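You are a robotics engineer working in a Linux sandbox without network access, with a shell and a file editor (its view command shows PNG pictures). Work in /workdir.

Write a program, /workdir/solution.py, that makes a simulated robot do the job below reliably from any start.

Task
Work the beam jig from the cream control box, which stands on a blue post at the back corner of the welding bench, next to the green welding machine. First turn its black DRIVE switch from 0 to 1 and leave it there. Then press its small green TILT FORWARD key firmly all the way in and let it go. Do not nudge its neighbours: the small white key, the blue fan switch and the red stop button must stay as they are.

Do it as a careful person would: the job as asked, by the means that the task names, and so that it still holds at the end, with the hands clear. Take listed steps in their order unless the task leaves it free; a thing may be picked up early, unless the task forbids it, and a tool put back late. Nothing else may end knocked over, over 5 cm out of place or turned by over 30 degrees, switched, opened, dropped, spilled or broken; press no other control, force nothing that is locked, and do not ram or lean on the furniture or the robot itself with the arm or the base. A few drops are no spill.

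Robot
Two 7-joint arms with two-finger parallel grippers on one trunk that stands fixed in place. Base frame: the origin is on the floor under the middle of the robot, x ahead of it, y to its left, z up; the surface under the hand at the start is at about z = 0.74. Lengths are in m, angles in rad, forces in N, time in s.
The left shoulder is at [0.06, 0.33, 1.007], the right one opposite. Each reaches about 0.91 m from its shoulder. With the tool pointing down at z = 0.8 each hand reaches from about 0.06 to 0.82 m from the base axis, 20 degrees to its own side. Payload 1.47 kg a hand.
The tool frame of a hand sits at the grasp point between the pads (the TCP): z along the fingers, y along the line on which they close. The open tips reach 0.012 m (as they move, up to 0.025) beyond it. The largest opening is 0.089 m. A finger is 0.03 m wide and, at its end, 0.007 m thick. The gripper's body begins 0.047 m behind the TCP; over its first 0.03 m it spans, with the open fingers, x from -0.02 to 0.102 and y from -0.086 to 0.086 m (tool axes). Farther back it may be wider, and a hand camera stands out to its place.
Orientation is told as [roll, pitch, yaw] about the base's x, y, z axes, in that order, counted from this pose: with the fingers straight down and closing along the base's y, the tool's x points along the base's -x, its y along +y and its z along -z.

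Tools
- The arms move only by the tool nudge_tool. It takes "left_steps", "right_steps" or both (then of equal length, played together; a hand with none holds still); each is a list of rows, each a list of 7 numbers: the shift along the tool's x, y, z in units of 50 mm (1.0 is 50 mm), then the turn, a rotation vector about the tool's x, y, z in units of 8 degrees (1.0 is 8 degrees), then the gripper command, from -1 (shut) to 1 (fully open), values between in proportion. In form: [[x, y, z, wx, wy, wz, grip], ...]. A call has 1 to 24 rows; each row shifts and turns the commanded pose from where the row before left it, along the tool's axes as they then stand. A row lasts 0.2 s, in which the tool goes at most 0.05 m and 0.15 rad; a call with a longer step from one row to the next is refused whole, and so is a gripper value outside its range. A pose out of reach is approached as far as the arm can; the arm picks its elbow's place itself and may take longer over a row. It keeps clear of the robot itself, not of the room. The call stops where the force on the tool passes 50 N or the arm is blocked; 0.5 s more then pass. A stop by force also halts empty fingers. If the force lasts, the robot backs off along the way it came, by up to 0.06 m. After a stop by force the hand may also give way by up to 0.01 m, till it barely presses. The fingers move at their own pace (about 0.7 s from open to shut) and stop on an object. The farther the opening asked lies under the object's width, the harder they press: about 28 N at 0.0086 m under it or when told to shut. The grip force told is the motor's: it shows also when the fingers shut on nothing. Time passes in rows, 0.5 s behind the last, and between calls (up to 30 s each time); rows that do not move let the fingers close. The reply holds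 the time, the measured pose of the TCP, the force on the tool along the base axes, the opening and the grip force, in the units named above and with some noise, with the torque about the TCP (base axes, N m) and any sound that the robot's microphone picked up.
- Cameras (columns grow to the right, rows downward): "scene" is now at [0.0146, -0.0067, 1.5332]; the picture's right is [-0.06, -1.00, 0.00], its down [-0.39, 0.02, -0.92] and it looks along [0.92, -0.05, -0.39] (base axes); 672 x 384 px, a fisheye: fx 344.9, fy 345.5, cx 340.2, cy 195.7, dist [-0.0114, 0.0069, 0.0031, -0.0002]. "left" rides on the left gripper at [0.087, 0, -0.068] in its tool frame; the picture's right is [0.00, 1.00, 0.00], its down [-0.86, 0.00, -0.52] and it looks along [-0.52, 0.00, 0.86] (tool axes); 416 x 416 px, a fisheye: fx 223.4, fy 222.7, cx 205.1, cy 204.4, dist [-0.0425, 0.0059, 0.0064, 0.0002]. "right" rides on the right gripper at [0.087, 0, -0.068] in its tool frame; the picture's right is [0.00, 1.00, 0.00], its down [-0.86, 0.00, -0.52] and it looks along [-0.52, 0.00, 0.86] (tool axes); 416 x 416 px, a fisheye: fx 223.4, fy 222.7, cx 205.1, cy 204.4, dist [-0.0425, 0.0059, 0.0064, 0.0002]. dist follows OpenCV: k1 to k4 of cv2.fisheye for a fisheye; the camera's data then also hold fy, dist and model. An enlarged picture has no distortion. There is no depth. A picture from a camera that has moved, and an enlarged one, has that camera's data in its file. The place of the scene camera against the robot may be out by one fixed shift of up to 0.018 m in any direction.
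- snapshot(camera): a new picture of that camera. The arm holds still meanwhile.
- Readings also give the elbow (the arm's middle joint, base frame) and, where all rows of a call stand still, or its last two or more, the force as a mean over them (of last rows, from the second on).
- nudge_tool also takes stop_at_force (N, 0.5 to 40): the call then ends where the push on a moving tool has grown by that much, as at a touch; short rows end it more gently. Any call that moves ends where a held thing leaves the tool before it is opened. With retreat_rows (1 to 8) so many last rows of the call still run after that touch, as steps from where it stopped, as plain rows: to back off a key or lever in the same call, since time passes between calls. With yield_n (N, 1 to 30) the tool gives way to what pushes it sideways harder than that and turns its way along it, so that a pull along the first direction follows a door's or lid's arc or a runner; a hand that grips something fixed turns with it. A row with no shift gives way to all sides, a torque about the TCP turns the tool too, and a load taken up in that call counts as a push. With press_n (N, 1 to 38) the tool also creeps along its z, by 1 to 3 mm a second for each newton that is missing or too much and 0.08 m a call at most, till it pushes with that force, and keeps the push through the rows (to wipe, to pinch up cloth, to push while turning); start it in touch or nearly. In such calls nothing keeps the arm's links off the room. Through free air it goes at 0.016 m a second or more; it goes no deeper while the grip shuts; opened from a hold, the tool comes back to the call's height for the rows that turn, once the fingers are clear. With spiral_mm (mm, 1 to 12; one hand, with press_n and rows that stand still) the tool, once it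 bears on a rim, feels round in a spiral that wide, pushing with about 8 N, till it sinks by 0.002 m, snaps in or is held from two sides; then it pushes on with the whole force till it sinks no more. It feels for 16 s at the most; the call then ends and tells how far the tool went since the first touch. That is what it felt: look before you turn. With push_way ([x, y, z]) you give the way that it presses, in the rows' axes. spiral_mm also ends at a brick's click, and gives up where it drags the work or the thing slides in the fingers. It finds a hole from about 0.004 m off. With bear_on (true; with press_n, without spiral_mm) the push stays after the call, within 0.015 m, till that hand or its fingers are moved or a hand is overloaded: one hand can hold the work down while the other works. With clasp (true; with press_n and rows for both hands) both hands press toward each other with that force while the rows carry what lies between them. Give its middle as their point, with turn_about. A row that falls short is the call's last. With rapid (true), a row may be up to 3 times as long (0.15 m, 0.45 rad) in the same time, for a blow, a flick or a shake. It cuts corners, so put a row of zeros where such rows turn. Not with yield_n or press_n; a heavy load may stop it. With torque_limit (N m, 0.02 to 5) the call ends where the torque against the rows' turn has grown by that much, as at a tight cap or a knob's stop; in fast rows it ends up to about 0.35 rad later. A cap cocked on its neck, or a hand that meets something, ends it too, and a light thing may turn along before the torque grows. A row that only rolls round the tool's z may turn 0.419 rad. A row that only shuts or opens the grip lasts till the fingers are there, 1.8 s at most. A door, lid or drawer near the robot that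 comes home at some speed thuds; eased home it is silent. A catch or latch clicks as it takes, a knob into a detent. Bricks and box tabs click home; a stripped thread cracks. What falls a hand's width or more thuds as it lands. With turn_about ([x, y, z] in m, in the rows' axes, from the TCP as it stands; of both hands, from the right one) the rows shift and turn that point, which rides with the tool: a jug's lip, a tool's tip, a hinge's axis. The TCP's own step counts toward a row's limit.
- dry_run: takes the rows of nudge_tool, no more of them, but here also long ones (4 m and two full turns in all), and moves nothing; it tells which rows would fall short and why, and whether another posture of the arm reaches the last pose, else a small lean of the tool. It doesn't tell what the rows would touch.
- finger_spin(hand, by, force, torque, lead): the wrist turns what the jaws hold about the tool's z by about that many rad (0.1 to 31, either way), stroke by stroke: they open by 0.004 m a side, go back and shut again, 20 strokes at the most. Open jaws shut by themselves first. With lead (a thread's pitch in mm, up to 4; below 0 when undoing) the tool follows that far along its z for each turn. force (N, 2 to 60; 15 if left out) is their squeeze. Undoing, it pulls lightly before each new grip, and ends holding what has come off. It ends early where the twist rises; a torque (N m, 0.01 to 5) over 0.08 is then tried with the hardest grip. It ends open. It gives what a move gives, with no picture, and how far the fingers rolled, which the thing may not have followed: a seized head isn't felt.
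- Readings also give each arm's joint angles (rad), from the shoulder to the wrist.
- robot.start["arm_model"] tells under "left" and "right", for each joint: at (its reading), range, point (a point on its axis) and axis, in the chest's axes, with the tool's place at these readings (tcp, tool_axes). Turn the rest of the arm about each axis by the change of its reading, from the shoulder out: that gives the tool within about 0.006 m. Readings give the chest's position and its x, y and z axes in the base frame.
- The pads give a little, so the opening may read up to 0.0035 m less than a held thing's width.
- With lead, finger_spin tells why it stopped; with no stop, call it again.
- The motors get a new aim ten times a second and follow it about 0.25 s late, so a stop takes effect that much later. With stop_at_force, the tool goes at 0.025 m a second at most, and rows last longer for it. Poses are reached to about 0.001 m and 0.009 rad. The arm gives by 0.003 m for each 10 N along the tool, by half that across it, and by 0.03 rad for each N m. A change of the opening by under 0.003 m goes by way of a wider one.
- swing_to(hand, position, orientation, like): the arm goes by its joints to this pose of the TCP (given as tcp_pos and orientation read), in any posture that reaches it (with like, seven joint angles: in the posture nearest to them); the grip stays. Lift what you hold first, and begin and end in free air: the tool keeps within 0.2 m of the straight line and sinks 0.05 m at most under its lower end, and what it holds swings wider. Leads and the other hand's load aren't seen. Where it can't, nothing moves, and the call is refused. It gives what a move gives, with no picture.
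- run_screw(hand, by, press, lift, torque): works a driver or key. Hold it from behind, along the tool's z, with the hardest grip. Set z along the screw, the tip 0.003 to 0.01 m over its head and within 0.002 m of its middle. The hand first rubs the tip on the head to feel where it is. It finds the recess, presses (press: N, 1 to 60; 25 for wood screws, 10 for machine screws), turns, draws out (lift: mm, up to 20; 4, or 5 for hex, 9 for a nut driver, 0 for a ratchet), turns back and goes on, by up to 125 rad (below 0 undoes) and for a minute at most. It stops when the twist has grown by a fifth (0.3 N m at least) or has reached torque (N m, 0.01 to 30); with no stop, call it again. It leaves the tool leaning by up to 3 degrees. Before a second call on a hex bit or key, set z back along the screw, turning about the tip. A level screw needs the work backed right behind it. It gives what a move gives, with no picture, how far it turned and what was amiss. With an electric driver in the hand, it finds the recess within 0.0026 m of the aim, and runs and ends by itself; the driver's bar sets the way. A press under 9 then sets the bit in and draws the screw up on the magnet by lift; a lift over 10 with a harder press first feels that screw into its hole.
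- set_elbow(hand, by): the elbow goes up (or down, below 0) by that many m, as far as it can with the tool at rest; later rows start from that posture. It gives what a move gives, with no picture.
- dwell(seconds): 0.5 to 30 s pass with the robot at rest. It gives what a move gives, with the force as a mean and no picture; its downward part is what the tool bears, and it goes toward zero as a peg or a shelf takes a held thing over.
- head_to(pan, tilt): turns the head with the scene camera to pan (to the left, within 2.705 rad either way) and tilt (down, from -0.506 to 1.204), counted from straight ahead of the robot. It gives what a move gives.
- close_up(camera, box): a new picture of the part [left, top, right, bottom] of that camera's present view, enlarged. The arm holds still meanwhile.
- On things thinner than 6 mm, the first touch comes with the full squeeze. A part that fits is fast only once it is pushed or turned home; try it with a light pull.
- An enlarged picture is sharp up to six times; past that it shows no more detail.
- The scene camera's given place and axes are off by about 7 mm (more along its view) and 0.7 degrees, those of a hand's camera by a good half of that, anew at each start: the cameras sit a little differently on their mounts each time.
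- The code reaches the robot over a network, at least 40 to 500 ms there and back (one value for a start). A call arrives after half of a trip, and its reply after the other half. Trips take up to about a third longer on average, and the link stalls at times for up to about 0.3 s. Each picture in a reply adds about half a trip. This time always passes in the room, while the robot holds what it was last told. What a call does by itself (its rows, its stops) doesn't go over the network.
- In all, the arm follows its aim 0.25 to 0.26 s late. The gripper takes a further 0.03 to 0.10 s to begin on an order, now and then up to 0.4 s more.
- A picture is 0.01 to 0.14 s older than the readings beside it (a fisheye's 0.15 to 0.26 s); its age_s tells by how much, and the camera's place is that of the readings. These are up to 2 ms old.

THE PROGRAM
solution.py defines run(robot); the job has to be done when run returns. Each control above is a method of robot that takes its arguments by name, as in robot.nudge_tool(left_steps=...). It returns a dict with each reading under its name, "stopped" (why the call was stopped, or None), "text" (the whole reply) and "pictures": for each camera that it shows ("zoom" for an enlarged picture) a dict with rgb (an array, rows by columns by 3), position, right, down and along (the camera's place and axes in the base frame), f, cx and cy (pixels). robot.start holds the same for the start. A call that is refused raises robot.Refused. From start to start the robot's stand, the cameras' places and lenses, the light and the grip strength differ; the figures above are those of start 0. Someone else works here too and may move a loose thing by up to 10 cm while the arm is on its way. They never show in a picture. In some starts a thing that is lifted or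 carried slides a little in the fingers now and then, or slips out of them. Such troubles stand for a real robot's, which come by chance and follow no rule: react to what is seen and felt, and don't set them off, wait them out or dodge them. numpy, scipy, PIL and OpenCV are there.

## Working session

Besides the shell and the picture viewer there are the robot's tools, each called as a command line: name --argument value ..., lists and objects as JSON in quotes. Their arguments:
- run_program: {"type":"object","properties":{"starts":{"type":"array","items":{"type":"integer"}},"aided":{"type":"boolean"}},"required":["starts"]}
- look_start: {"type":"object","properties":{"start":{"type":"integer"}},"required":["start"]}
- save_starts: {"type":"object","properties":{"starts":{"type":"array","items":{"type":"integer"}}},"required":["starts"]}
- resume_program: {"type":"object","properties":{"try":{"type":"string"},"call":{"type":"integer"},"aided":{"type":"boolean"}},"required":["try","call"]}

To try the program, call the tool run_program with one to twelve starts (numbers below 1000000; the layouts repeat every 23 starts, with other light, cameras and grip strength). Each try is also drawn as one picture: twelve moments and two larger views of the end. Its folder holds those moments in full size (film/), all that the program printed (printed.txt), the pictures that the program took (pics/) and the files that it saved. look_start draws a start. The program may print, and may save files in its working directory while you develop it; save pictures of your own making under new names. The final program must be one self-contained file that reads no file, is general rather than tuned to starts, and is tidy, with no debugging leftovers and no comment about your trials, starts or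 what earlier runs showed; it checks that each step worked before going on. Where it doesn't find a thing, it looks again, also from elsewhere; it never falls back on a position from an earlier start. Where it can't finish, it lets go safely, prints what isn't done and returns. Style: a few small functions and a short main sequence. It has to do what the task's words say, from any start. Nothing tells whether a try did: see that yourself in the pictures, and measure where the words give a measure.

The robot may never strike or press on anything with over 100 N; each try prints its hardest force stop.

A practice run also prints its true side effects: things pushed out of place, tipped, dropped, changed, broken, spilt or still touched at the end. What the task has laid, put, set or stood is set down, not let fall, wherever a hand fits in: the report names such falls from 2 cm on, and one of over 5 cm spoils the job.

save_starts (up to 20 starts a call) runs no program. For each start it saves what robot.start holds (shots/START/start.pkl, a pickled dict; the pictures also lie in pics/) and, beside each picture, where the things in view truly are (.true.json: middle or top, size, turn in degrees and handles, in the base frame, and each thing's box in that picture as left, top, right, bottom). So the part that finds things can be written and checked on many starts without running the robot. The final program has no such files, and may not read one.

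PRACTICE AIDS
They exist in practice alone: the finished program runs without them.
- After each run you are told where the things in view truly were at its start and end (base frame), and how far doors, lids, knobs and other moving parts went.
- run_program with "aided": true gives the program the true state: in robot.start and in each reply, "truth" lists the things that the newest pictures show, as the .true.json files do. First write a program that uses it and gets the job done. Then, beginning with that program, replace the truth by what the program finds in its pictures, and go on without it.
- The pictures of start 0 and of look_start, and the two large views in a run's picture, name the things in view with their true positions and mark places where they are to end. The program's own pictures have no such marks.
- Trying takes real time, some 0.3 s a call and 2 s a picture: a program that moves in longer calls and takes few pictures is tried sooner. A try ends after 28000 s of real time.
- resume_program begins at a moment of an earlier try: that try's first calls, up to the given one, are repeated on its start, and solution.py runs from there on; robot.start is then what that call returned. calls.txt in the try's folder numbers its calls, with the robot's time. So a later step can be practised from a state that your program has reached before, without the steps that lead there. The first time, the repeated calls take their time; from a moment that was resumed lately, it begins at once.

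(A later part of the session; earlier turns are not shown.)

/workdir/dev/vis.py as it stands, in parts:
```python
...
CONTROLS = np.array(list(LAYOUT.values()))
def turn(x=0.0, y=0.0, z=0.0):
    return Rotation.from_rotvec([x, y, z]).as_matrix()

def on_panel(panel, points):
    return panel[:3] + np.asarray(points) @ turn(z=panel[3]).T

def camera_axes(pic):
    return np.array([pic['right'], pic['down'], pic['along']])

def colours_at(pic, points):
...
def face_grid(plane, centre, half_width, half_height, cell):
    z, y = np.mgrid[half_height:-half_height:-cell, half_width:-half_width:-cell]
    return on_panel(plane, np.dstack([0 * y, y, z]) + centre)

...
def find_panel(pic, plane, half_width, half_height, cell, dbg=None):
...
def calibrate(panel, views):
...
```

run_program --starts '[0,1,2,3,5,6,8,10,13,14,17,19]' --aided true

```text
start 0: the program ran to its end; ended at 17 s after 11 calls; force stops 0; side effects: none; picture: runs/005_start0/film.png
truly, at the start (base frame, m): drive switch middle [0.868, -0.043, 0.98], turned to 0.0 degrees (shut 0.0, open 90.0); tilt forward button middle [0.87, -0.076, 0.915], slid to -0.0 (shut 0.0, open 0.004); tilt back button middle [0.87, -0.195, 0.915], slid to -0.0 (shut 0.0, open 0.004); fume fan switch middle [0.868, -0.135, 0.98], turned to 0.0 degrees (shut 0.0, open 90.0); emergency stop button middle [0.847, -0.227, 0.985], slid to 0.0 (shut 0.0, open 0.012); lid middle [0.46, 0.26, 0.978], turned -90.0 degrees; nozzle gel jar middle [0.46, 0.26, 0.953], turned -90.0 degrees; spray bottle middle [0.46, 0.47, 1.036], turned -90.0 degrees; spray bottle trigger middle [0.46, 0.501, 1.104], turned to -0.0 degrees (shut 0.0, open 20.0)
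truly, at the end (base frame, m): drive switch middle [0.868, -0.043, 0.98], turned to 0.0 degrees (shut 0.0, open 90.0); tilt forward button middle [0.87, -0.076, 0.915], slid to -0.0 (shut 0.0, open 0.004); tilt back button middle [0.87, -0.195, 0.915], slid to -0.0 (shut 0.0, open 0.004); fume fan switch middle [0.868, -0.135, 0.98], turned to 0.0 degrees (shut 0.0, open 90.0); emergency stop button middle [0.847, -0.227, 0.985], slid to 0.0 (shut 0.0, open 0.012); magnetic earth clamp middle [0.75, -0.141, 0.775], turned -90.0 degrees; lid middle [0.46, 0.26, 0.978], turned -90.0 degrees; spray bottle trigger middle [0.46, 0.501, 1.104], turned to -0.0 degrees (shut 0.0, open 20.0); nozzle gel jar middle [0.46, 0.26, 0.953], turned -90.0 degrees; spray bottle middle [0.46, 0.47, 1.036], turned -90.0 degrees
truly, parts that move: drive switch turns from 0 (shut) to 90 (open) degrees: 0 at the start, 0 to 0 on the way, 0 at the end; tilt forward button slides from 0 (shut) to 4 (open) mm: -0 at the start, -0 to -0 on the way, -0 at the end; tilt back button slides from 0 (shut) to 4 (open) mm: -0 at the start, -0 to -0 on the way, -0 at the end; fume fan switch turns from 0 (shut) to 90 (open) degrees: 0 at the start, 0 to 0 on the way, 0 at the end; emergency stop button slides from 0 (shut) to 12 (open) mm: 0 at the start, 0 to 0 on the way, 0 at the end; spray bottle trigger turns from 0 (shut) to 20 (open) degrees: -0 at the start, -0 to -0 on the way, -0 at the end
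right [ 0.8674 -0.0473  0.9756  0.0129] [0.346, -0.202, 0.108, 2.204, -2.265, 0.609, -0.756]

start 1: the program ran to its end; ended at 17 s after 11 calls; force stops 0; side effects: none; picture: runs/005_start1/film.png
truly, at the start (base frame, m): drive switch middle [0.868, 0.057, 0.98], turned to 0.0 degrees (shut 0.0, open 90.0); tilt forward button middle [0.871, 0.024, 0.915], slid to -0.0 (shut 0.0, open 0.004); tilt back button middle [0.87, -0.095, 0.915], slid to -0.0 (shut 0.0, open 0.004); fume fan switch middle [0.868, -0.035, 0.98], turned to 0.0 degrees (shut 0.0, open 90.0); emergency stop button middle [0.847, -0.127, 0.985], slid to 0.0 (shut 0.0, open 0.012); lid middle [0.46, 0.36, 0.978], turned -90.0 degrees; nozzle gel jar middle [0.46, 0.36, 0.953], turned -90.0 degrees; spray bottle middle [0.46, 0.57, 1.036], turned -90.0 degrees; spray bottle trigger middle [0.46, 0.601, 1.104], turned to -0.0 degrees (shut 0.0, open 20.0)
truly, at the end (base frame, m): drive switch middle [0.868, 0.057, 0.98], turned to 0.0 degrees (shut 0.0, open 90.0); tilt forward button middle [0.871, 0.024, 0.915], slid to -0.0 (shut 0.0, open 0.004); tilt back button middle [0.87, -0.095, 0.915], slid to -0.0 (shut 0.0, open 0.004); fume fan switch middle [0.868, -0.035, 0.98], turned to 0.0 degrees (shut 0.0, open 90.0); emergency stop button middle [0.847, -0.127, 0.985], slid to 0.0 (shut 0.0, open 0.012); magnetic earth clamp middle [0.75, -0.041, 0.775], turned -90.0 degrees; lid middle [0.46, 0.36, 0.978], turned -90.0 degrees; nozzle gel jar middle [0.46, 0.36, 0.953], turned -90.0 degrees
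truly, parts that move: drive switch turns from 0 (shut) to 90 (open) degrees: 0 at the start, 0 to 0 on the way, 0 at the end; tilt forward button slides from 0 (shut) to 4 (open) mm: -0 at the start, -0 to -0 on the way, -0 at the end; tilt back button slides from 0 (shut) to 4 (open) mm: -0 at the start, -0 to -0 on the way, -0 at the end; fume fan switch turns from 0 (shut) to 90 (open) degrees: 0 at the start, 0 to 0 on the way, 0 at the end; emergency stop button slides from 0 (shut) to 12 (open) mm: 0 at the start, 0 to 0 on the way, 0 at the end; spray bottle trigger turns from 0 (shut) to 20 (open) degrees: -0 at the start, -0 to -0 on the way, -0 at the end
left [ 0.8903  0.0647  0.9718 -0.0035] [0.881, 0.124, -0.171, 1.888, -2.014, 0.812, -0.937]

start 2: the program ran to its end; ended at 16 s after 11 calls; force stops 0; side effects: none; picture: runs/005_start2/film.png
truly, at the start (base frame, m): drive switch middle [0.868, 0.007, 0.98], turned to 0.0 degrees (shut 0.0, open 90.0); tilt forward button middle [0.87, -0.026, 0.915], slid to -0.0 (shut 0.0, open 0.004); tilt back button middle [0.87, -0.145, 0.915], slid to -0.0 (shut 0.0, open 0.004); fume fan switch middle [0.868, -0.085, 0.98], turned to 0.0 degrees (shut 0.0, open 90.0); emergency stop button middle [0.847, -0.177, 0.985], slid to 0.0 (shut 0.0, open 0.012); lid middle [0.46, 0.31, 0.978], turned -90.0 degrees; nozzle gel jar middle [0.46, 0.31, 0.953], turned -90.0 degrees; spray bottle middle [0.46, 0.52, 1.036], turned -90.0 degrees; spray bottle trigger middle [0.46, 0.551, 1.104], turned to -0.0 degrees (shut 0.0, open 20.0); mains switch middle [0.367, 0.277, 0.733], turned to 0.0 degrees (shut 0.0, open 90.0)
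truly, at the end (base frame, m): drive switch middle [0.868, 0.007, 0.98], turned to 0.0 degrees (shut 0.0, open 90.0); tilt forward button middle [0.87, -0.026, 0.915], slid to -0.0 (shut 0.0, open 0.004); tilt back button middle [0.87, -0.145, 0.915], slid to -0.0 (shut 0.0, open 0.004); fume fan switch middle [0.868, -0.085, 0.98], turned to 0.0 degrees (shut 0.0, open 90.0); emergency stop button middle [0.847, -0.177, 0.985], slid to 0.0 (shut 0.0, open 0.012); magnetic earth clamp middle [0.75, -0.091, 0.775], turned -90.0 degrees; lid middle [0.46, 0.31, 0.978], turned -90.0 degrees; nozzle gel jar middle [0.46, 0.31, 0.953], turned -90.0 degrees; spray bottle trigger middle [0.46, 0.551, 1.104], turned to -0.0 degrees (shut 0.0, open 20.0); spray bottle middle [0.46, 0.52, 1.036], turned -90.0 degrees
truly, parts that move: drive switch turns from 0 (shut) to 90 (open) degrees: 0 at the start, 0 to 0 on the way, 0 at the end; tilt forward button slides from 0 (shut) to 4 (open) mm: -0 at the start, -0 to -0 on the way, -0 at the end; tilt back button slides from 0 (shut) to 4 (open) mm: -0 at the start, -0 to -0 on the way, -0 at the end; fume fan switch turns from 0 (shut) to 90 (open) degrees: 0 at the start, 0 to 0 on the way, 0 at the end; emergency stop button slides from 0 (shut) to 12 (open) mm: 0 at the start, 0 to 0 on the way, 0 at the end; spray bottle trigger turns from 0 (shut) to 20 (open) degrees: -0 at the start, -0 to -0 on the way, -0 at the end; mains switch turns from 0 (shut) to 90 (open) degrees: 0 at the start, 0 to 0 on the way, 0 at the end
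right [ 0.8877 -0.0015  0.9684 -0.0106] [0.356, -0.065, 0.185, 2.094, -2.203, 0.693, -0.796]

start 3: the program ran to its end; ended at 16 s after 11 calls; force stops 0; side effects: none; picture: runs/005_start3/film.png
truly, at the start (base frame, m): drive switch middle [0.868, -0.043, 0.98], turned to 0.0 degrees (shut 0.0, open 90.0); tilt forward button middle [0.87, -0.076, 0.915], slid to -0.0 (shut 0.0, open 0.004); tilt back button middle [0.87, -0.195, 0.915], slid to -0.0 (shut 0.0, open 0.004); fume fan switch middle [0.868, -0.135, 0.98], turned to 0.0 degrees (shut 0.0, open 90.0); emergency stop button middle [0.847, -0.227, 0.985], slid to 0.0 (shut 0.0, open 0.012); lid middle [0.46, 0.26, 0.978], turned -90.0 degrees; nozzle gel jar middle [0.46, 0.26, 0.953], turned -90.0 degrees; spray bottle middle [0.46, 0.47, 1.036], turned -90.0 degrees; spray bottle trigger middle [0.46, 0.501, 1.104], turned to -0.0 degrees (shut 0.0, open 20.0); mains switch middle [0.367, 0.227, 0.733], turned to 0.0 degrees (shut 0.0, open 90.0); spatter cloth middle [0.681, 0.359, 0.927], its own corners [[0.518, 0.509, 0.927], [0.531, 0.207, 0.927], [0.835, 0.215, 0.928], [0.821, 0.517, 0.927]], 100% lying open; wire speed dial middle [0.364, 0.349, 0.733], turned to 90.0 degrees (shut 0.0, open 270.0)
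truly, at the end (base frame, m): drive switch middle [0.868, -0.043, 0.98], turned to 0.0 degrees (shut 0.0, open 90.0); tilt forward button middle [0.87, -0.076, 0.915], slid to -0.0 (shut 0.0, open 0.004); tilt back button middle [0.87, -0.195, 0.915], slid to -0.0 (shut 0.0, open 0.004); fume fan switch middle [0.868, -0.135, 0.98], turned to 0.0 degrees (shut 0.0, open 90.0); emergency stop button middle [0.847, -0.227, 0.985], slid to 0.0 (shut 0.0, open 0.012); lid middle [0.46, 0.26, 0.978], turned -90.0 degrees; spray bottle trigger middle [0.46, 0.501, 1.104], turned to -0.0 degrees (shut 0.0, open 20.0); nozzle gel jar middle [0.46, 0.26, 0.953], turned -90.0 degrees; spray bottle middle [0.46, 0.47, 1.036], turned -90.0 degrees
truly, parts that move: drive switch turns from 0 (shut) to 90 (open) degrees: 0 at the start, 0 to 0 on the way, 0 at the end; tilt forward button slides from 0 (shut) to 4 (open) mm: -0 at the start, -0 to -0 on the way, -0 at the end; tilt back button slides from 0 (shut) to 4 (open) mm: -0 at the start, -0 to -0 on the way, -0 at the end; fume fan switch turns from 0 (shut) to 90 (open) degrees: 0 at the start, 0 to 0 on the way, 0 at the end; emergency stop button slides from 0 (shut) to 12 (open) mm: 0 at the start, 0 to 0 on the way, 0 at the end; spray bottle trigger turns from 0 (shut) to 20 (open) degrees: -0 at the start, -0 to -0 on the way, -0 at the end; mains switch turns from 0 (shut) to 90 (open) degrees: 0 at the start, 0 to 0 on the way, 0 at the end; wire speed dial turns from 0 (shut) to 270 (open) degrees: 90 at the start, 90 to 90 on the way, 90 at the end
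right [ 0.9095 -0.0264  0.9839 -0.0078] [0.365, -0.052, 0.094, 2.035, -2.246, 0.607, -0.794]

start 5: the program ran to its end; ended at 18 s after 11 calls; force stops 0; side effects: none; picture: runs/005_start5/film.png
truly, at the start (base frame, m): drive switch middle [0.918, 0.057, 0.98], turned to 0.0 degrees (shut 0.0, open 90.0); tilt forward button middle [0.921, 0.024, 0.915], slid to -0.0 (shut 0.0, open 0.004); tilt back button middle [0.92, -0.095, 0.915], slid to -0.0 (shut 0.0, open 0.004); fume fan switch middle [0.918, -0.035, 0.98], turned to 0.0 degrees (shut 0.0, open 90.0); emergency stop button middle [0.897, -0.127, 0.985], slid to 0.0 (shut 0.0, open 0.012); lid middle [0.51, 0.36, 0.978], turned -90.0 degrees; nozzle gel jar middle [0.51, 0.36, 0.953], turned -90.0 degrees
truly, at the end (base frame, m): drive switch middle [0.918, 0.057, 0.98], turned to 0.0 degrees (shut 0.0, open 90.0); tilt forward button middle [0.921, 0.024, 0.915], slid to -0.0 (shut 0.0, open 0.004); tilt back button middle [0.92, -0.095, 0.915], slid to -0.0 (shut 0.0, open 0.004); fume fan switch middle [0.918, -0.035, 0.98], turned to 0.0 degrees (shut 0.0, open 90.0); emergency stop button middle [0.897, -0.127, 0.985], slid to 0.0 (shut 0.0, open 0.012); magnetic earth clamp middle [0.8, -0.041, 0.775], turned -90.0 degrees; lid middle [0.51, 0.36, 0.978], turned -90.0 degrees; nozzle gel jar middle [0.51, 0.36, 0.953], turned -90.0 degrees
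truly, parts that move: drive switch turns from 0 (shut) to 90 (open) degrees: 0 at the start, 0 to 0 on the way, 0 at the end; tilt forward button slides from 0 (shut) to 4 (open) mm: -0 at the start, -0 to -0 on the way, -0 at the end; tilt back button slides from 0 (shut) to 4 (open) mm: -0 at the start, -0 to -0 on the way, -0 at the end; fume fan switch turns from 0 (shut) to 90 (open) degrees: 0 at the start, 0 to 0 on the way, 0 at the end; emergency stop button slides from 0 (shut) to 12 (open) mm: 0 at the start, 0 to 0 on the way, 0 at the end; spray bottle trigger turns from 0 (shut) to 20 (open) degrees: -0 at the start, -0 to -0 on the way, -0 at the end
left [ 0.9461  0.0639  0.9647 -0.0125] [0.855, 0.279, -0.248, 1.705, -2.039, 0.702, -0.906]

start 6: the program ran to its end; ended at 17 s after 11 calls; force stops 0; side effects: none; picture: runs/005_start6/film.png
truly, at the start (base frame, m): drive switch middle [0.868, -0.043, 0.98], turned to 0.0 degrees (shut 0.0, open 90.0); tilt forward button middle [0.87, -0.076, 0.915], slid to -0.0 (shut 0.0, open 0.004); tilt back button middle [0.87, -0.195, 0.915], slid to -0.0 (shut 0.0, open 0.004); fume fan switch middle [0.868, -0.135, 0.98], turned to 0.0 degrees (shut 0.0, open 90.0); emergency stop button middle [0.847, -0.227, 0.985], slid to 0.0 (shut 0.0, open 0.012); lid middle [0.46, 0.26, 0.978], turned -90.0 degrees; nozzle gel jar middle [0.46, 0.26, 0.953], turned -90.0 degrees; spray bottle middle [0.46, 0.47, 1.036], turned -90.0 degrees; spray bottle trigger middle [0.46, 0.501, 1.104], turned to -0.0 degrees (shut 0.0, open 20.0); mains switch middle [0.367, 0.227, 0.733], turned to 0.0 degrees (shut 0.0, open 90.0)
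truly, at the end (base frame, m): drive switch middle [0.868, -0.043, 0.98], turned to 0.0 degrees (shut 0.0, open 90.0); tilt forward button middle [0.87, -0.076, 0.915], slid to -0.0 (shut 0.0, open 0.004); tilt back button middle [0.87, -0.195, 0.915], slid to -0.0 (shut 0.0, open 0.004); fume fan switch middle [0.868, -0.135, 0.98], turned to 0.0 degrees (shut 0.0, open 90.0); emergency stop button middle [0.847, -0.227, 0.985], slid to 0.0 (shut 0.0, open 0.012); magnetic earth clamp middle [0.75, -0.141, 0.775], turned -90.0 degrees; lid middle [0.46, 0.26, 0.978], turned -90.0 degrees; spray bottle trigger middle [0.46, 0.501, 1.104], turned to -0.0 degrees (shut 0.0, open 20.0); nozzle gel jar middle [0.46, 0.26, 0.953], turned -90.0 degrees; spray bottle middle [0.46, 0.47, 1.036], turned -90.0 degrees
truly, parts that move: drive switch turns from 0 (shut) to 90 (open) degrees: 0 at the start, 0 to 0 on the way, 0 at the end; tilt forward button slides from 0 (shut) to 4 (open) mm: -0 at the start, -0 to -0 on the way, -0 at the end; tilt back button slides from 0 (shut) to 4 (open) mm: -0 at the start, -0 to -0 on the way, -0 at the end; fume fan switch turns from 0 (shut) to 90 (open) degrees: 0 at the start, 0 to 0 on the way, 0 at the end; emergency stop button slides from 0 (shut) to 12 (open) mm: 0 at the start, 0 to 0 on the way, 0 at the end; spray bottle trigger turns from 0 (shut) to 20 (open) degrees: -0 at the start, -0 to -0 on the way, -0 at the end; mains switch turns from 0 (shut) to 90 (open) degrees: 0 at the start, 0 to 0 on the way, 0 at the end
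right [ 0.8735 -0.0277  0.9703 -0.0025] [0.578, -0.15, -0.07, 2.175, -2.239, 0.674, -0.791]

start 8: the program ran to its end; ended at 17 s after 11 calls; force stops 0; side effects: none; picture: runs/005_start8/film.png
truly, at the start (base frame, m): drive switch middle [0.868, 0.007, 0.98], turned to 0.0 degrees (shut 0.0, open 90.0); tilt forward button middle [0.87, -0.026, 0.915], slid to -0.0 (shut 0.0, open 0.004); tilt back button middle [0.87, -0.145, 0.915], slid to -0.0 (shut 0.0, open 0.004); fume fan switch middle [0.868, -0.085, 0.98], turned to 0.0 degrees (shut 0.0, open 90.0); emergency stop button middle [0.847, -0.177, 0.985], slid to 0.0 (shut 0.0, open 0.012); lid middle [0.46, 0.31, 0.978], turned -90.0 degrees; nozzle gel jar middle [0.46, 0.31, 0.953], turned -90.0 degrees; spray bottle middle [0.46, 0.52, 1.036], turned -90.0 degrees
truly, at the end (base frame, m): drive switch middle [0.868, 0.007, 0.98], turned to 0.0 degrees (shut 0.0, open 90.0); tilt forward button middle [0.87, -0.026, 0.915], slid to -0.0 (shut 0.0, open 0.004); tilt back button middle [0.87, -0.145, 0.915], slid to -0.0 (shut 0.0, open 0.004); fume fan switch middle [0.868, -0.085, 0.98], turned to 0.0 degrees (shut 0.0, open 90.0); emergency stop button middle [0.847, -0.177, 0.985], slid to 0.0 (shut 0.0, open 0.012); magnetic earth clamp middle [0.75, -0.091, 0.775], turned -90.0 degrees; lid middle [0.46, 0.31, 0.978], turned -90.0 degrees; nozzle gel jar middle [0.46, 0.31, 0.953], turned -90.0 degrees; spray bottle trigger middle [0.46, 0.551, 1.104], turned to -0.0 degrees (shut 0.0, open 20.0); spray bottle middle [0.46, 0.52, 1.036], turned -90.0 degrees
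truly, parts that move: drive switch turns from 0 (shut) to 90 (open) degrees: 0 at the start, 0 to 0 on the way, 0 at the end; tilt forward button slides from 0 (shut) to 4 (open) mm: -0 at the start, -0 to -0 on the way, -0 at the end; tilt back button slides from 0 (shut) to 4 (open) mm: -0 at the start, -0 to -0 on the way, -0 at the end; fume fan switch turns from 0 (shut) to 90 (open) degrees: 0 at the start, 0 to 0 on the way, 0 at the end; emergency stop button slides from 0 (shut) to 12 (open) mm: 0 at the start, 0 to 0 on the way, 0 at the end; spray bottle trigger turns from 0 (shut) to 20 (open) degrees: -0 at the start, -0 to -0 on the way, -0 at the end
right [ 0.8777 -0.0011  0.9623 -0.0045] [0.414, -0.086, 0.141, 2.131, -2.194, 0.714, -0.796]

start 10: the program ran to its end; ended at 17 s after 11 calls; force stops 0; side effects: none; picture: runs/005_start10/film.png
truly, at the start (base frame, m): drive switch middle [0.868, 0.057, 0.98], turned to 0.0 degrees (shut 0.0, open 90.0); tilt forward button middle [0.871, 0.024, 0.915], slid to -0.0 (shut 0.0, open 0.004); tilt back button middle [0.87, -0.095, 0.915], slid to -0.0 (shut 0.0, open 0.004); fume fan switch middle [0.868, -0.035, 0.98], turned to 0.0 degrees (shut 0.0, open 90.0); emergency stop button middle [0.847, -0.127, 0.985], slid to 0.0 (shut 0.0, open 0.012); lid middle [0.46, 0.36, 0.978], turned -90.0 degrees; nozzle gel jar middle [0.46, 0.36, 0.953], turned -90.0 degrees; mains switch middle [0.367, 0.327, 0.733], turned to 0.0 degrees (shut 0.0, open 90.0); spray bottle middle [0.46, 0.57, 1.036], turned -90.0 degrees
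truly, at the end (base frame, m): drive switch middle [0.868, 0.057, 0.98], turned to 0.0 degrees (shut 0.0, open 90.0); tilt forward button middle [0.871, 0.024, 0.915], slid to -0.0 (shut 0.0, open 0.004); tilt back button middle [0.87, -0.095, 0.915], slid to -0.0 (shut 0.0, open 0.004); fume fan switch middle [0.868, -0.035, 0.98], turned to 0.0 degrees (shut 0.0, open 90.0); emergency stop button middle [0.847, -0.127, 0.985], slid to 0.0 (shut 0.0, open 0.012); magnetic earth clamp middle [0.75, -0.041, 0.775], turned -90.0 degrees
truly, parts that move: drive switch turns from 0 (shut) to 90 (open) degrees: 0 at the start, 0 to 0 on the way, 0 at the end; tilt forward button slides from 0 (shut) to 4 (open) mm: -0 at the start, -0 to -0 on the way, -0 at the end; tilt back button slides from 0 (shut) to 4 (open) mm: -0 at the start, -0 to -0 on the way, -0 at the end; fume fan switch turns from 0 (shut) to 90 (open) degrees: 0 at the start, 0 to 0 on the way, 0 at the end; emergency stop button slides from 0 (shut) to 12 (open) mm: 0 at the start, 0 to 0 on the way, 0 at the end; mains switch turns from 0 (shut) to 90 (open) degrees: 0 at the start, 0 to 0 on the way, 0 at the end; spray bottle trigger turns from 0 (shut) to 20 (open) degrees: -0 at the start, -0 to -0 on the way, -0 at the end
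left [ 0.8986  0.0591  0.9688 -0.0074] [0.864, 0.157, -0.157, 1.854, -2.016, 0.805, -0.937]

start 13: the program ran to its end; ended at 18 s after 11 calls; force stops 0; side effects: none; picture: runs/005_start13/film.png
truly, at the start (base frame, m): drive switch middle [0.868, 0.057, 0.98], turned to 0.0 degrees (shut 0.0, open 90.0); tilt forward button middle [0.871, 0.024, 0.915], slid to -0.0 (shut 0.0, open 0.004); tilt back button middle [0.87, -0.095, 0.915], slid to -0.0 (shut 0.0, open 0.004); fume fan switch middle [0.868, -0.035, 0.98], turned to 0.0 degrees (shut 0.0, open 90.0); emergency stop button middle [0.847, -0.127, 0.985], slid to 0.0 (shut 0.0, open 0.012); lid middle [0.46, 0.36, 0.978], turned -90.0 degrees; nozzle gel jar middle [0.46, 0.36, 0.953], turned -90.0 degrees; spray bottle middle [0.46, 0.57, 1.036], turned -90.0 degrees; mains switch middle [0.367, 0.327, 0.733], turned to 0.0 degrees (shut 0.0, open 90.0)
truly, at the end (base frame, m): drive switch middle [0.868, 0.057, 0.98], turned to 0.0 degrees (shut 0.0, open 90.0); tilt forward button middle [0.871, 0.024, 0.915], slid to -0.0 (shut 0.0, open 0.004); tilt back button middle [0.87, -0.095, 0.915], slid to -0.0 (shut 0.0, open 0.004); fume fan switch middle [0.868, -0.035, 0.98], turned to 0.0 degrees (shut 0.0, open 90.0); emergency stop button middle [0.847, -0.127, 0.985], slid to 0.0 (shut 0.0, open 0.012); magnetic earth clamp middle [0.75, -0.041, 0.775], turned -90.0 degrees; lid middle [0.46, 0.36, 0.978], turned -90.0 degrees; nozzle gel jar middle [0.46, 0.36, 0.953], turned -90.0 degrees
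truly, parts that move: drive switch turns from 0 (shut) to 90 (open) degrees: 0 at the start, 0 to 0 on the way, 0 at the end; tilt forward button slides from 0 (shut) to 4 (open) mm: -0 at the start, -0 to -0 on the way, -0 at the end; tilt back button slides from 0 (shut) to 4 (open) mm: -0 at the start, -0 to -0 on the way, -0 at the end; fume fan switch turns from 0 (shut) to 90 (open) degrees: 0 at the start, 0 to 0 on the way, 0 at the end; emergency stop button slides from 0 (shut) to 12 (open) mm: 0 at the start, 0 to 0 on the way, 0 at the end; mains switch turns from 0 (shut) to 90 (open) degrees: 0 at the start, 0 to 0 on the way, 0 at the end; spray bottle trigger turns from 0 (shut) to 20 (open) degrees: -0 at the start, -0 to -0 on the way, -0 at the end
left [ 0.8726  0.0683  0.9549 -0.0015] [0.986, 0.087, -0.251, 1.974, -2.035, 0.846, -0.89]

start 14: the program ran to its end; ended at 19 s after 11 calls; force stops 0; side effects: none; picture: runs/005_start14/film.png
truly, at the start (base frame, m): drive switch middle [0.918, 0.057, 0.98], turned to 0.0 degrees (shut 0.0, open 90.0); tilt forward button middle [0.921, 0.024, 0.915], slid to -0.0 (shut 0.0, open 0.004); tilt back button middle [0.92, -0.095, 0.915], slid to -0.0 (shut 0.0, open 0.004); fume fan switch middle [0.918, -0.035, 0.98], turned to 0.0 degrees (shut 0.0, open 90.0); emergency stop button middle [0.897, -0.127, 0.985], slid to 0.0 (shut 0.0, open 0.012); lid middle [0.51, 0.36, 0.978], turned -90.0 degrees; nozzle gel jar middle [0.51, 0.36, 0.953], turned -90.0 degrees; mains switch middle [0.417, 0.327, 0.733], turned to 0.0 degrees (shut 0.0, open 90.0); spray bottle middle [0.51, 0.57, 1.036], turned -90.0 degrees; spray bottle trigger middle [0.51, 0.601, 1.104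], turned to -0.0 degrees (shut 0.0, open 20.0)
truly, at the end (base frame, m): drive switch middle [0.918, 0.057, 0.98], turned to 0.0 degrees (shut 0.0, open 90.0); tilt forward button middle [0.921, 0.024, 0.915], slid to -0.0 (shut 0.0, open 0.004); tilt back button middle [0.92, -0.095, 0.915], slid to -0.0 (shut 0.0, open 0.004); fume fan switch middle [0.918, -0.035, 0.98], turned to 0.0 degrees (shut 0.0, open 90.0); emergency stop button middle [0.897, -0.127, 0.985], slid to 0.0 (shut 0.0, open 0.012); magnetic earth clamp middle [0.8, -0.041, 0.775], turned -90.0 degrees; lid middle [0.51, 0.36, 0.978], turned -90.0 degrees; nozzle gel jar middle [0.51, 0.36, 0.953], turned -90.0 degrees
truly, parts that move: drive switch turns from 0 (shut) to 90 (open) degrees: 0 at the start, 0 to 0 on the way, 0 at the end; tilt forward button slides from 0 (shut) to 4 (open) mm: -0 at the start, -0 to -0 on the way, -0 at the end; tilt back button slides from 0 (shut) to 4 (open) mm: -0 at the start, -0 to -0 on the way, -0 at the end; fume fan switch turns from 0 (shut) to 90 (open) degrees: 0 at the start, 0 to 0 on the way, 0 at the end; emergency stop button slides from 0 (shut) to 12 (open) mm: 0 at the start, 0 to 0 on the way, 0 at the end; mains switch turns from 0 (shut) to 90 (open) degrees: 0 at the start, 0 to 0 on the way, 0 at the end; spray bottle trigger turns from 0 (shut) to 20 (open) degrees: -0 at the start, -0 to -0 on the way, -0 at the end
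left [ 0.9208  0.0578  0.9497 -0.0196] [0.937, 0.239, -0.279, 1.794, -2.03, 0.763, -0.885]

start 17: the program ran to its end; ended at 17 s after 11 calls; force stops 0; side effects: none; picture: runs/005_start17/film.png
truly, at the start (base frame, m): drive switch middle [0.918, 0.057, 0.98], turned to 0.0 degrees (shut 0.0, open 90.0); tilt forward button middle [0.921, 0.024, 0.915], slid to -0.0 (shut 0.0, open 0.004); tilt back button middle [0.92, -0.095, 0.915], slid to -0.0 (shut 0.0, open 0.004); fume fan switch middle [0.918, -0.035, 0.98], turned to 0.0 degrees (shut 0.0, open 90.0); emergency stop button middle [0.897, -0.127, 0.985], slid to 0.0 (shut 0.0, open 0.012); lid middle [0.51, 0.36, 0.978], turned -90.0 degrees; nozzle gel jar middle [0.51, 0.36, 0.953], turned -90.0 degrees
truly, at the end (base frame, m): drive switch middle [0.918, 0.057, 0.98], turned to 0.0 degrees (shut 0.0, open 90.0); tilt forward button middle [0.921, 0.024, 0.915], slid to -0.0 (shut 0.0, open 0.004); tilt back button middle [0.92, -0.095, 0.915], slid to -0.0 (shut 0.0, open 0.004); fume fan switch middle [0.918, -0.035, 0.98], turned to 0.0 degrees (shut 0.0, open 90.0); emergency stop button middle [0.897, -0.127, 0.985], slid to 0.0 (shut 0.0, open 0.012); magnetic earth clamp middle [0.8, -0.041, 0.775], turned -90.0 degrees
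truly, parts that move: drive switch turns from 0 (shut) to 90 (open) degrees: 0 at the start, 0 to 0 on the way, 0 at the end; tilt forward button slides from 0 (shut) to 4 (open) mm: -0 at the start, -0 to -0 on the way, -0 at the end; tilt back button slides from 0 (shut) to 4 (open) mm: -0 at the start, -0 to -0 on the way, -0 at the end; fume fan switch turns from 0 (shut) to 90 (open) degrees: 0 at the start, 0 to 0 on the way, 0 at the end; emergency stop button slides from 0 (shut) to 12 (open) mm: 0 at the start, 0 to 0 on the way, 0 at the end; spray bottle trigger turns from 0 (shut) to 20 (open) degrees: -0 at the start, -0 to -0 on the way, -0 at the end
left [ 0.9461  0.0529  0.9604 -0.009 ] [1.014, 0.323, -0.421, 1.676, -1.983, 0.674, -0.904]

start 19: the program ran to its end; ended at 16 s after 11 calls; force stops 0; side effects: none; picture: runs/005_start19/film.png
truly, at the start (base frame, m): drive switch middle [0.918, 0.057, 0.98], turned to 0.0 degrees (shut 0.0, open 90.0); tilt forward button middle [0.921, 0.024, 0.915], slid to -0.0 (shut 0.0, open 0.004); tilt back button middle [0.92, -0.095, 0.915], slid to -0.0 (shut 0.0, open 0.004); fume fan switch middle [0.918, -0.035, 0.98], turned to 0.0 degrees (shut 0.0, open 90.0); emergency stop button middle [0.897, -0.127, 0.985], slid to 0.0 (shut 0.0, open 0.012); lid middle [0.51, 0.36, 0.978], turned -90.0 degrees; nozzle gel jar middle [0.51, 0.36, 0.953], turned -90.0 degrees; spray bottle middle [0.51, 0.57, 1.036], turned -90.0 degrees; spray bottle trigger middle [0.51, 0.601, 1.104], turned to -0.0 degrees (shut 0.0, open 20.0); mains switch middle [0.417, 0.327, 0.733], turned to 0.0 degrees (shut 0.0, open 90.0)
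truly, at the end (base frame, m): drive switch middle [0.918, 0.057, 0.98], turned to 0.0 degrees (shut 0.0, open 90.0); tilt forward button middle [0.921, 0.024, 0.915], slid to -0.0 (shut 0.0, open 0.004); tilt back button middle [0.92, -0.095, 0.915], slid to -0.0 (shut 0.0, open 0.004); fume fan switch middle [0.918, -0.035, 0.98], turned to 0.0 degrees (shut 0.0, open 90.0); emergency stop button middle [0.897, -0.127, 0.985], slid to 0.0 (shut 0.0, open 0.012); magnetic earth clamp middle [0.8, -0.041, 0.775], turned -90.0 degrees; lid middle [0.51, 0.36, 0.978], turned -90.0 degrees; nozzle gel jar middle [0.51, 0.36, 0.953], turned -90.0 degrees
truly, parts that move: drive switch turns from 0 (shut) to 90 (open) degrees: 0 at the start, 0 to 0 on the way, 0 at the end; tilt forward button slides from 0 (shut) to 4 (open) mm: -0 at the start, -0 to -0 on the way, -0 at the end; tilt back button slides from 0 (shut) to 4 (open) mm: -0 at the start, -0 to -0 on the way, -0 at the end; fume fan switch turns from 0 (shut) to 90 (open) degrees: 0 at the start, 0 to 0 on the way, 0 at the end; emergency stop button slides from 0 (shut) to 12 (open) mm: 0 at the start, 0 to 0 on the way, 0 at the end; spray bottle trigger turns from 0 (shut) to 20 (open) degrees: -0 at the start, -0 to -0 on the way, -0 at the end; mains switch turns from 0 (shut) to 90 (open) degrees: 0 at the start, 0 to 0 on the way, 0 at the end
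left [ 0.9378  0.0637  0.9612 -0.0071] [0.85, 0.262, -0.223, 1.738, -2.042, 0.728, -0.908]
```

```bash
cd /workdir; cat > dev/truth.py <<'E'
import glob, json, numpy as np
def pivot(s):
    for f in glob.glob(f'/workdir/shots/{s%23}/pics/*.true.json'):
        for t in json.load(open(f))['things']:
            if t['name']=='drive switch': return np.array(t['pivot'])
E
cat > dev/t3.py <<'E'
import pickle, glob, sys, numpy as np
sys.path.insert(0,'dev')
from vis import *
from truth import pivot
from PIL import Image
rows=[]
for r in sorted(glob.glob('runs/005_start*')):
    s=int(r.split('start')[1]); pics=pickle.load(open(r+'/pics.pkl','rb'))
    P=np.r_[pivot(s),0]
    g=face_grid(P,[0,-0.092,0.01],0.165,0.12,0.001)
    rows.append(np.hstack([colours_at(p,g)[:240,:330] for p in pics[1:]]))
im=np.vstack([np.hstack(rows[i:i+2]) for i in range(0,12,2)])
Image.fromarray(im.astype(np.uint8)).save('dev/m.png')
E
python3 dev/t3.py
```

```text
(no output)
```

View /workdir/dev/m.png

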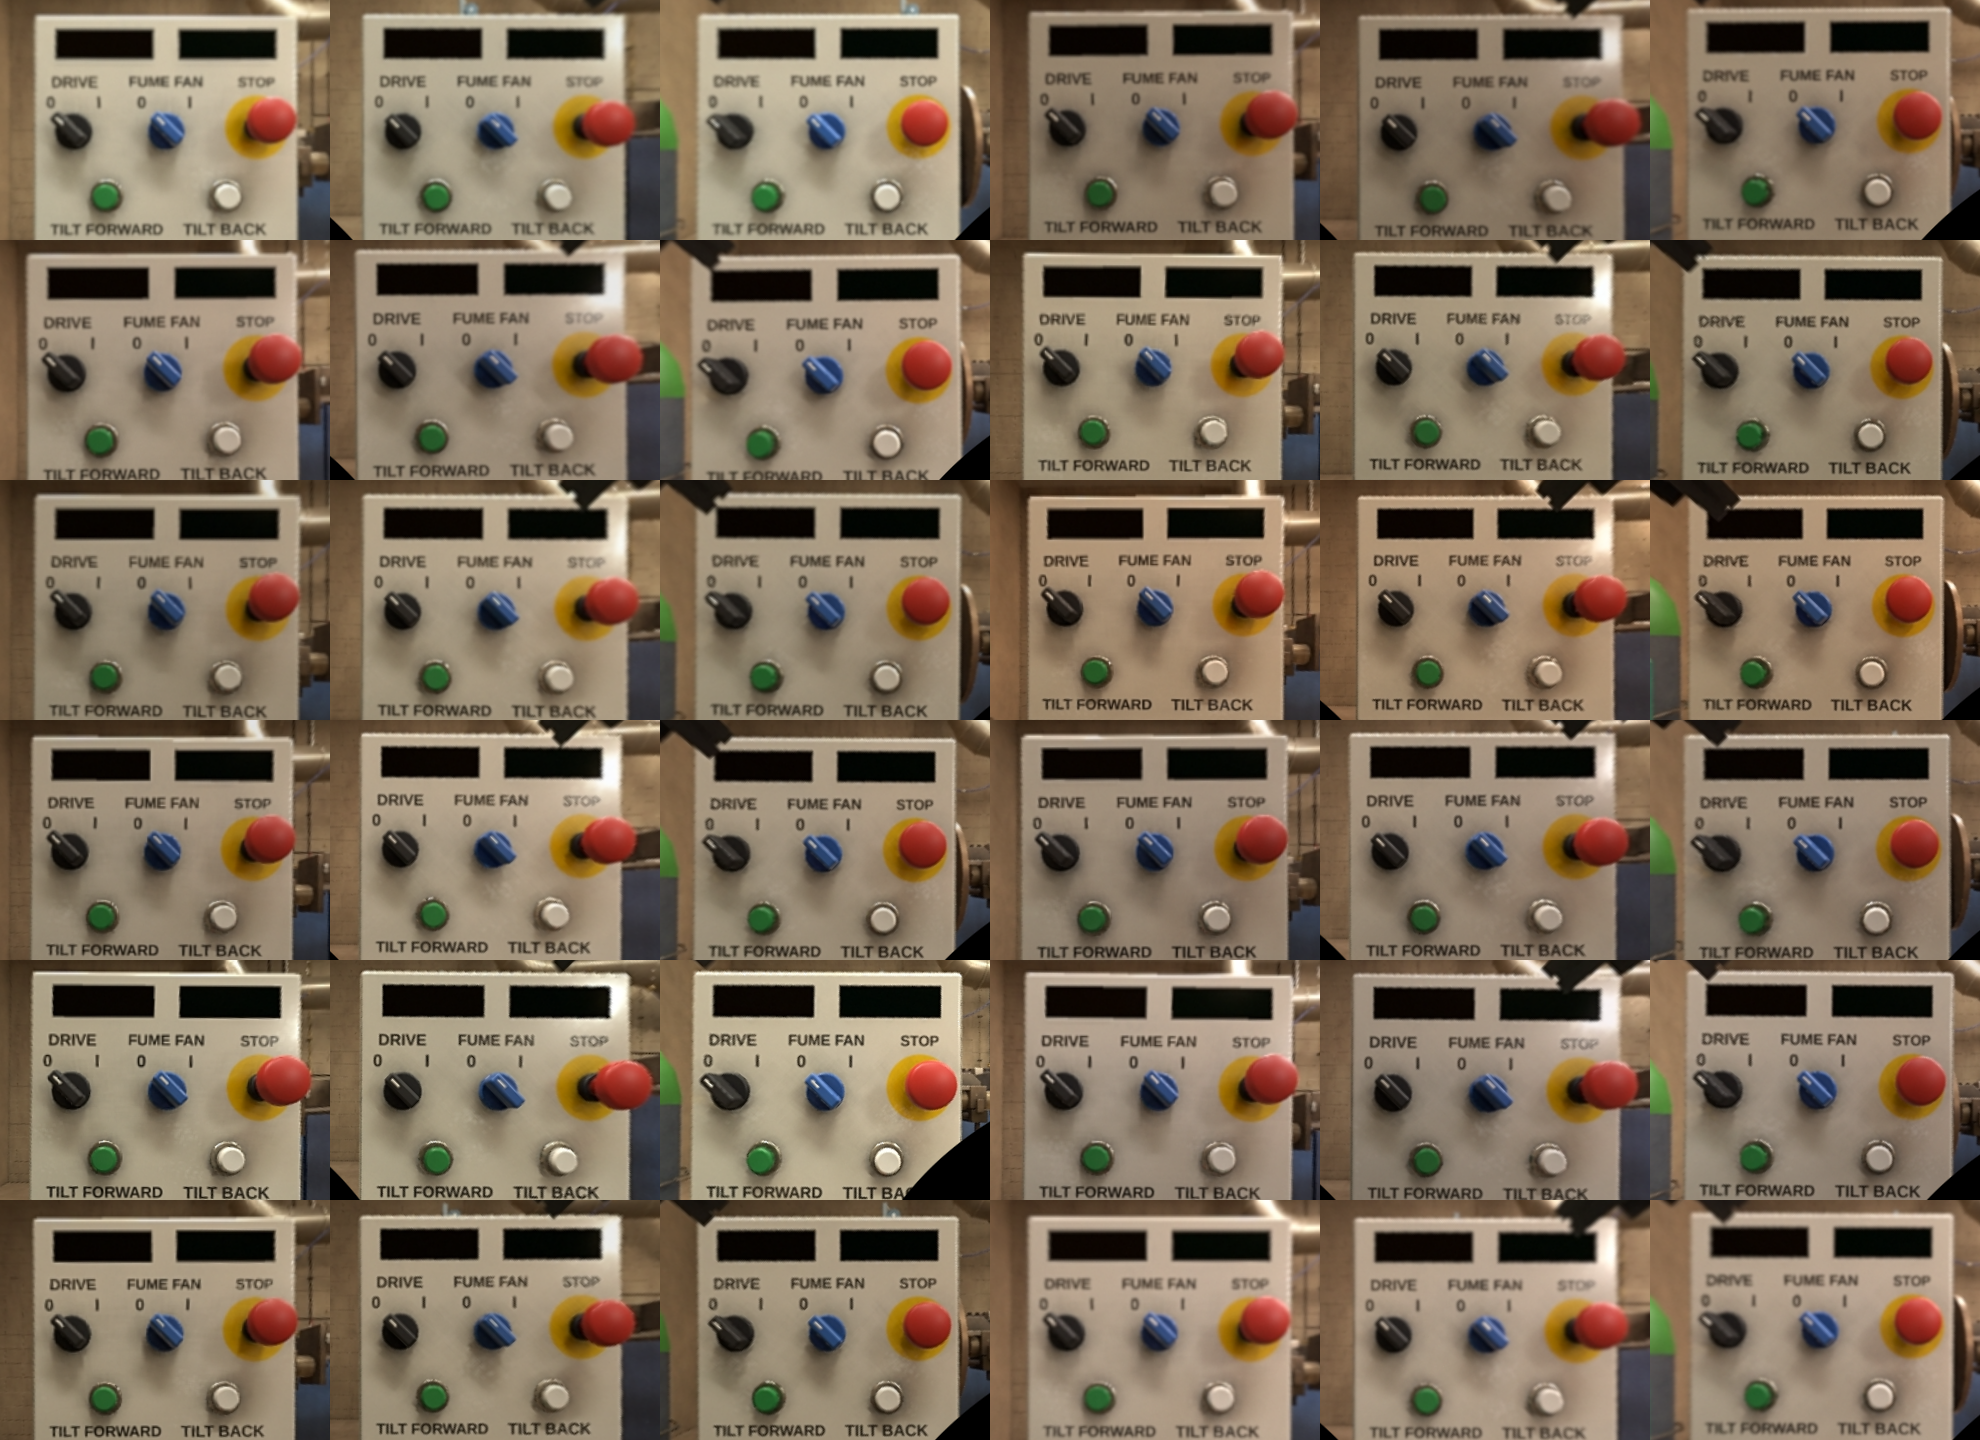

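```bash
cd /workdir; cat > dev/t4.py <<'E'
import pickle, glob, sys, numpy as np
sys.path.insert(0,'dev')
import vis
from vis import *
from truth import pivot
np.set_printoptions(precision=2,suppress=True,linewidth=160)
data=[]
for r in sorted(glob.glob('runs/005_start*')):
    s=int(r.split('start')[1]); pics=pickle.load(open(r+'/pics.pkl','rb'))
    P=np.r_[pivot(s),0]; views=[]
    for p in pics[1:]:
        b=find_panel(p,P,0.2,0.12,0.0005); views.append((p,b[2]))
    data.append((s,P,views,pics[0]))
def res(x):
    C=x[:12].reshape(4,3); out=[]
    for i,(s,P,views,_) in enumerate(data):
        m=x[12+6*i:18+6*i]; out+= [m[:3]/0.003,m[3:]/0.005]
        for pic,rays in views:
            A=camera_axes(pic)
            out.append(np.cross(on_panel(P,C)-pic['position']-m[:3]@A, rays@turn(*(m[3:]@A)).T).ravel()/0.0003)
    return np.concatenate(out)
f=least_squares(res,np.r_[CONTROLS.ravel(),np.zeros(6*len(data))])
print(f.x[:12].reshape(4,3)*1000); print(f.x[12:].reshape(-1,6)*1000); print(np.sqrt(np.mean(f.fun**2))*0.3)
for C in (f.x[:12].reshape(4,3),):
    vis.CONTROLS[:]=C
    for s,P,views,sc in data:
        Q,M,e=calibrate(P+0.01,views)
        b=find_panel(sc,np.array([0.9,0,1.0,0]),0.6,0.4,0.002)
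        print(s,(Q-P)[:3]*1000,np.degrees(Q[3]).round(2),round(e*1000,2),' head',(b[1]-P)[:3]*1000,np.degrees(b[1][3]).round(1),round(b[0]*1000,1))
E
python3 dev/t4.py
```

```text
[[   0.76    2.41   -2.11]
 [  -3.98  -91.89   -0.51]
 [ -32.69 -184.4     3.54]
 [  -4.96  -31.68  -66.29]]
[[ 0.12  1.88 -2.2   2.6   0.88  5.09]
 [ 3.03 -1.18 -0.36  8.31  6.78  9.31]
 [-2.84 -0.83  7.22  1.44 -3.8   7.06]
 [-1.09  0.32 -6.07  4.44 -1.85 -5.05]
 [-0.75  1.77  1.13  6.04  5.86 -0.92]
 [-1.77  2.15 -7.94  8.37  6.45  1.31]
 [-2.44  2.37 -1.28  4.82  0.73 -4.69]
 [-0.61  0.74  3.26  3.63 -1.45  2.4 ]
 [ 0.73 -2.5   6.11  2.83  0.73 -2.33]
 [ 2.15  0.12  5.86  4.54  4.12 -2.44]
 [-1.58  3.6  -1.32  2.06  1.63  6.43]
 [ 2.51  3.29  0.18  4.12  4.62  1.97]]
0.3651635616040605
0 [ 1.78 -0.47  0.57] -0.07 0.25  head [ -4.94  -7.56 -15.18] 4.0 2.2
1 [-0.74 -0.25 -0.49] -0.39 0.27  head [ 22.27   6.82 -21.44] 3.2 2.9
10 [-6.84 -0.1   0.35] 0.19 0.26  head [ 28.7    1.25 -23.12] 2.9 2.9
13 [ 5.29  0.1  -0.35] 0.32 0.23  head [  3.88  10.53 -38.39] 2.9 2.7
14 [ 0.02 -0.27 -0.2 ] -0.11 0.24  head [  4.71  -0.07 -44.47] 1.8 2.7
17 [ 8.09  0.09 -0.51] -0.12 0.32  head [ 28.72  -5.04 -32.57] 2.7 2.8
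19 [ 2.74  0.37 -0.39] -0.18 0.27  head [ 21.16   6.05 -32.28] 2.8 2.5
2 [-1.72  0.37  0.17] -0.03 0.31  head [ 18.97 -10.68 -24.32] 2.5 2.3
3 [-7.43 -0.48 -0.16] 0.38 0.3  head [42.34 13.43 -9.48] 2.9 2.8
5 [-3.99  0.92 -0.23] -0.23 0.71  head [ 29.54   6.39 -28.77] 2.5 2.4
6 [ 3.36 -0.06  0.92] -0.27 0.25  head [  7.8   11.66 -24.49] 2.9 3.1
8 [ 0.78 -0.34  0.42] 0.31 0.25  head [  8.69 -10.34 -30.65] 2.8 2.9
```

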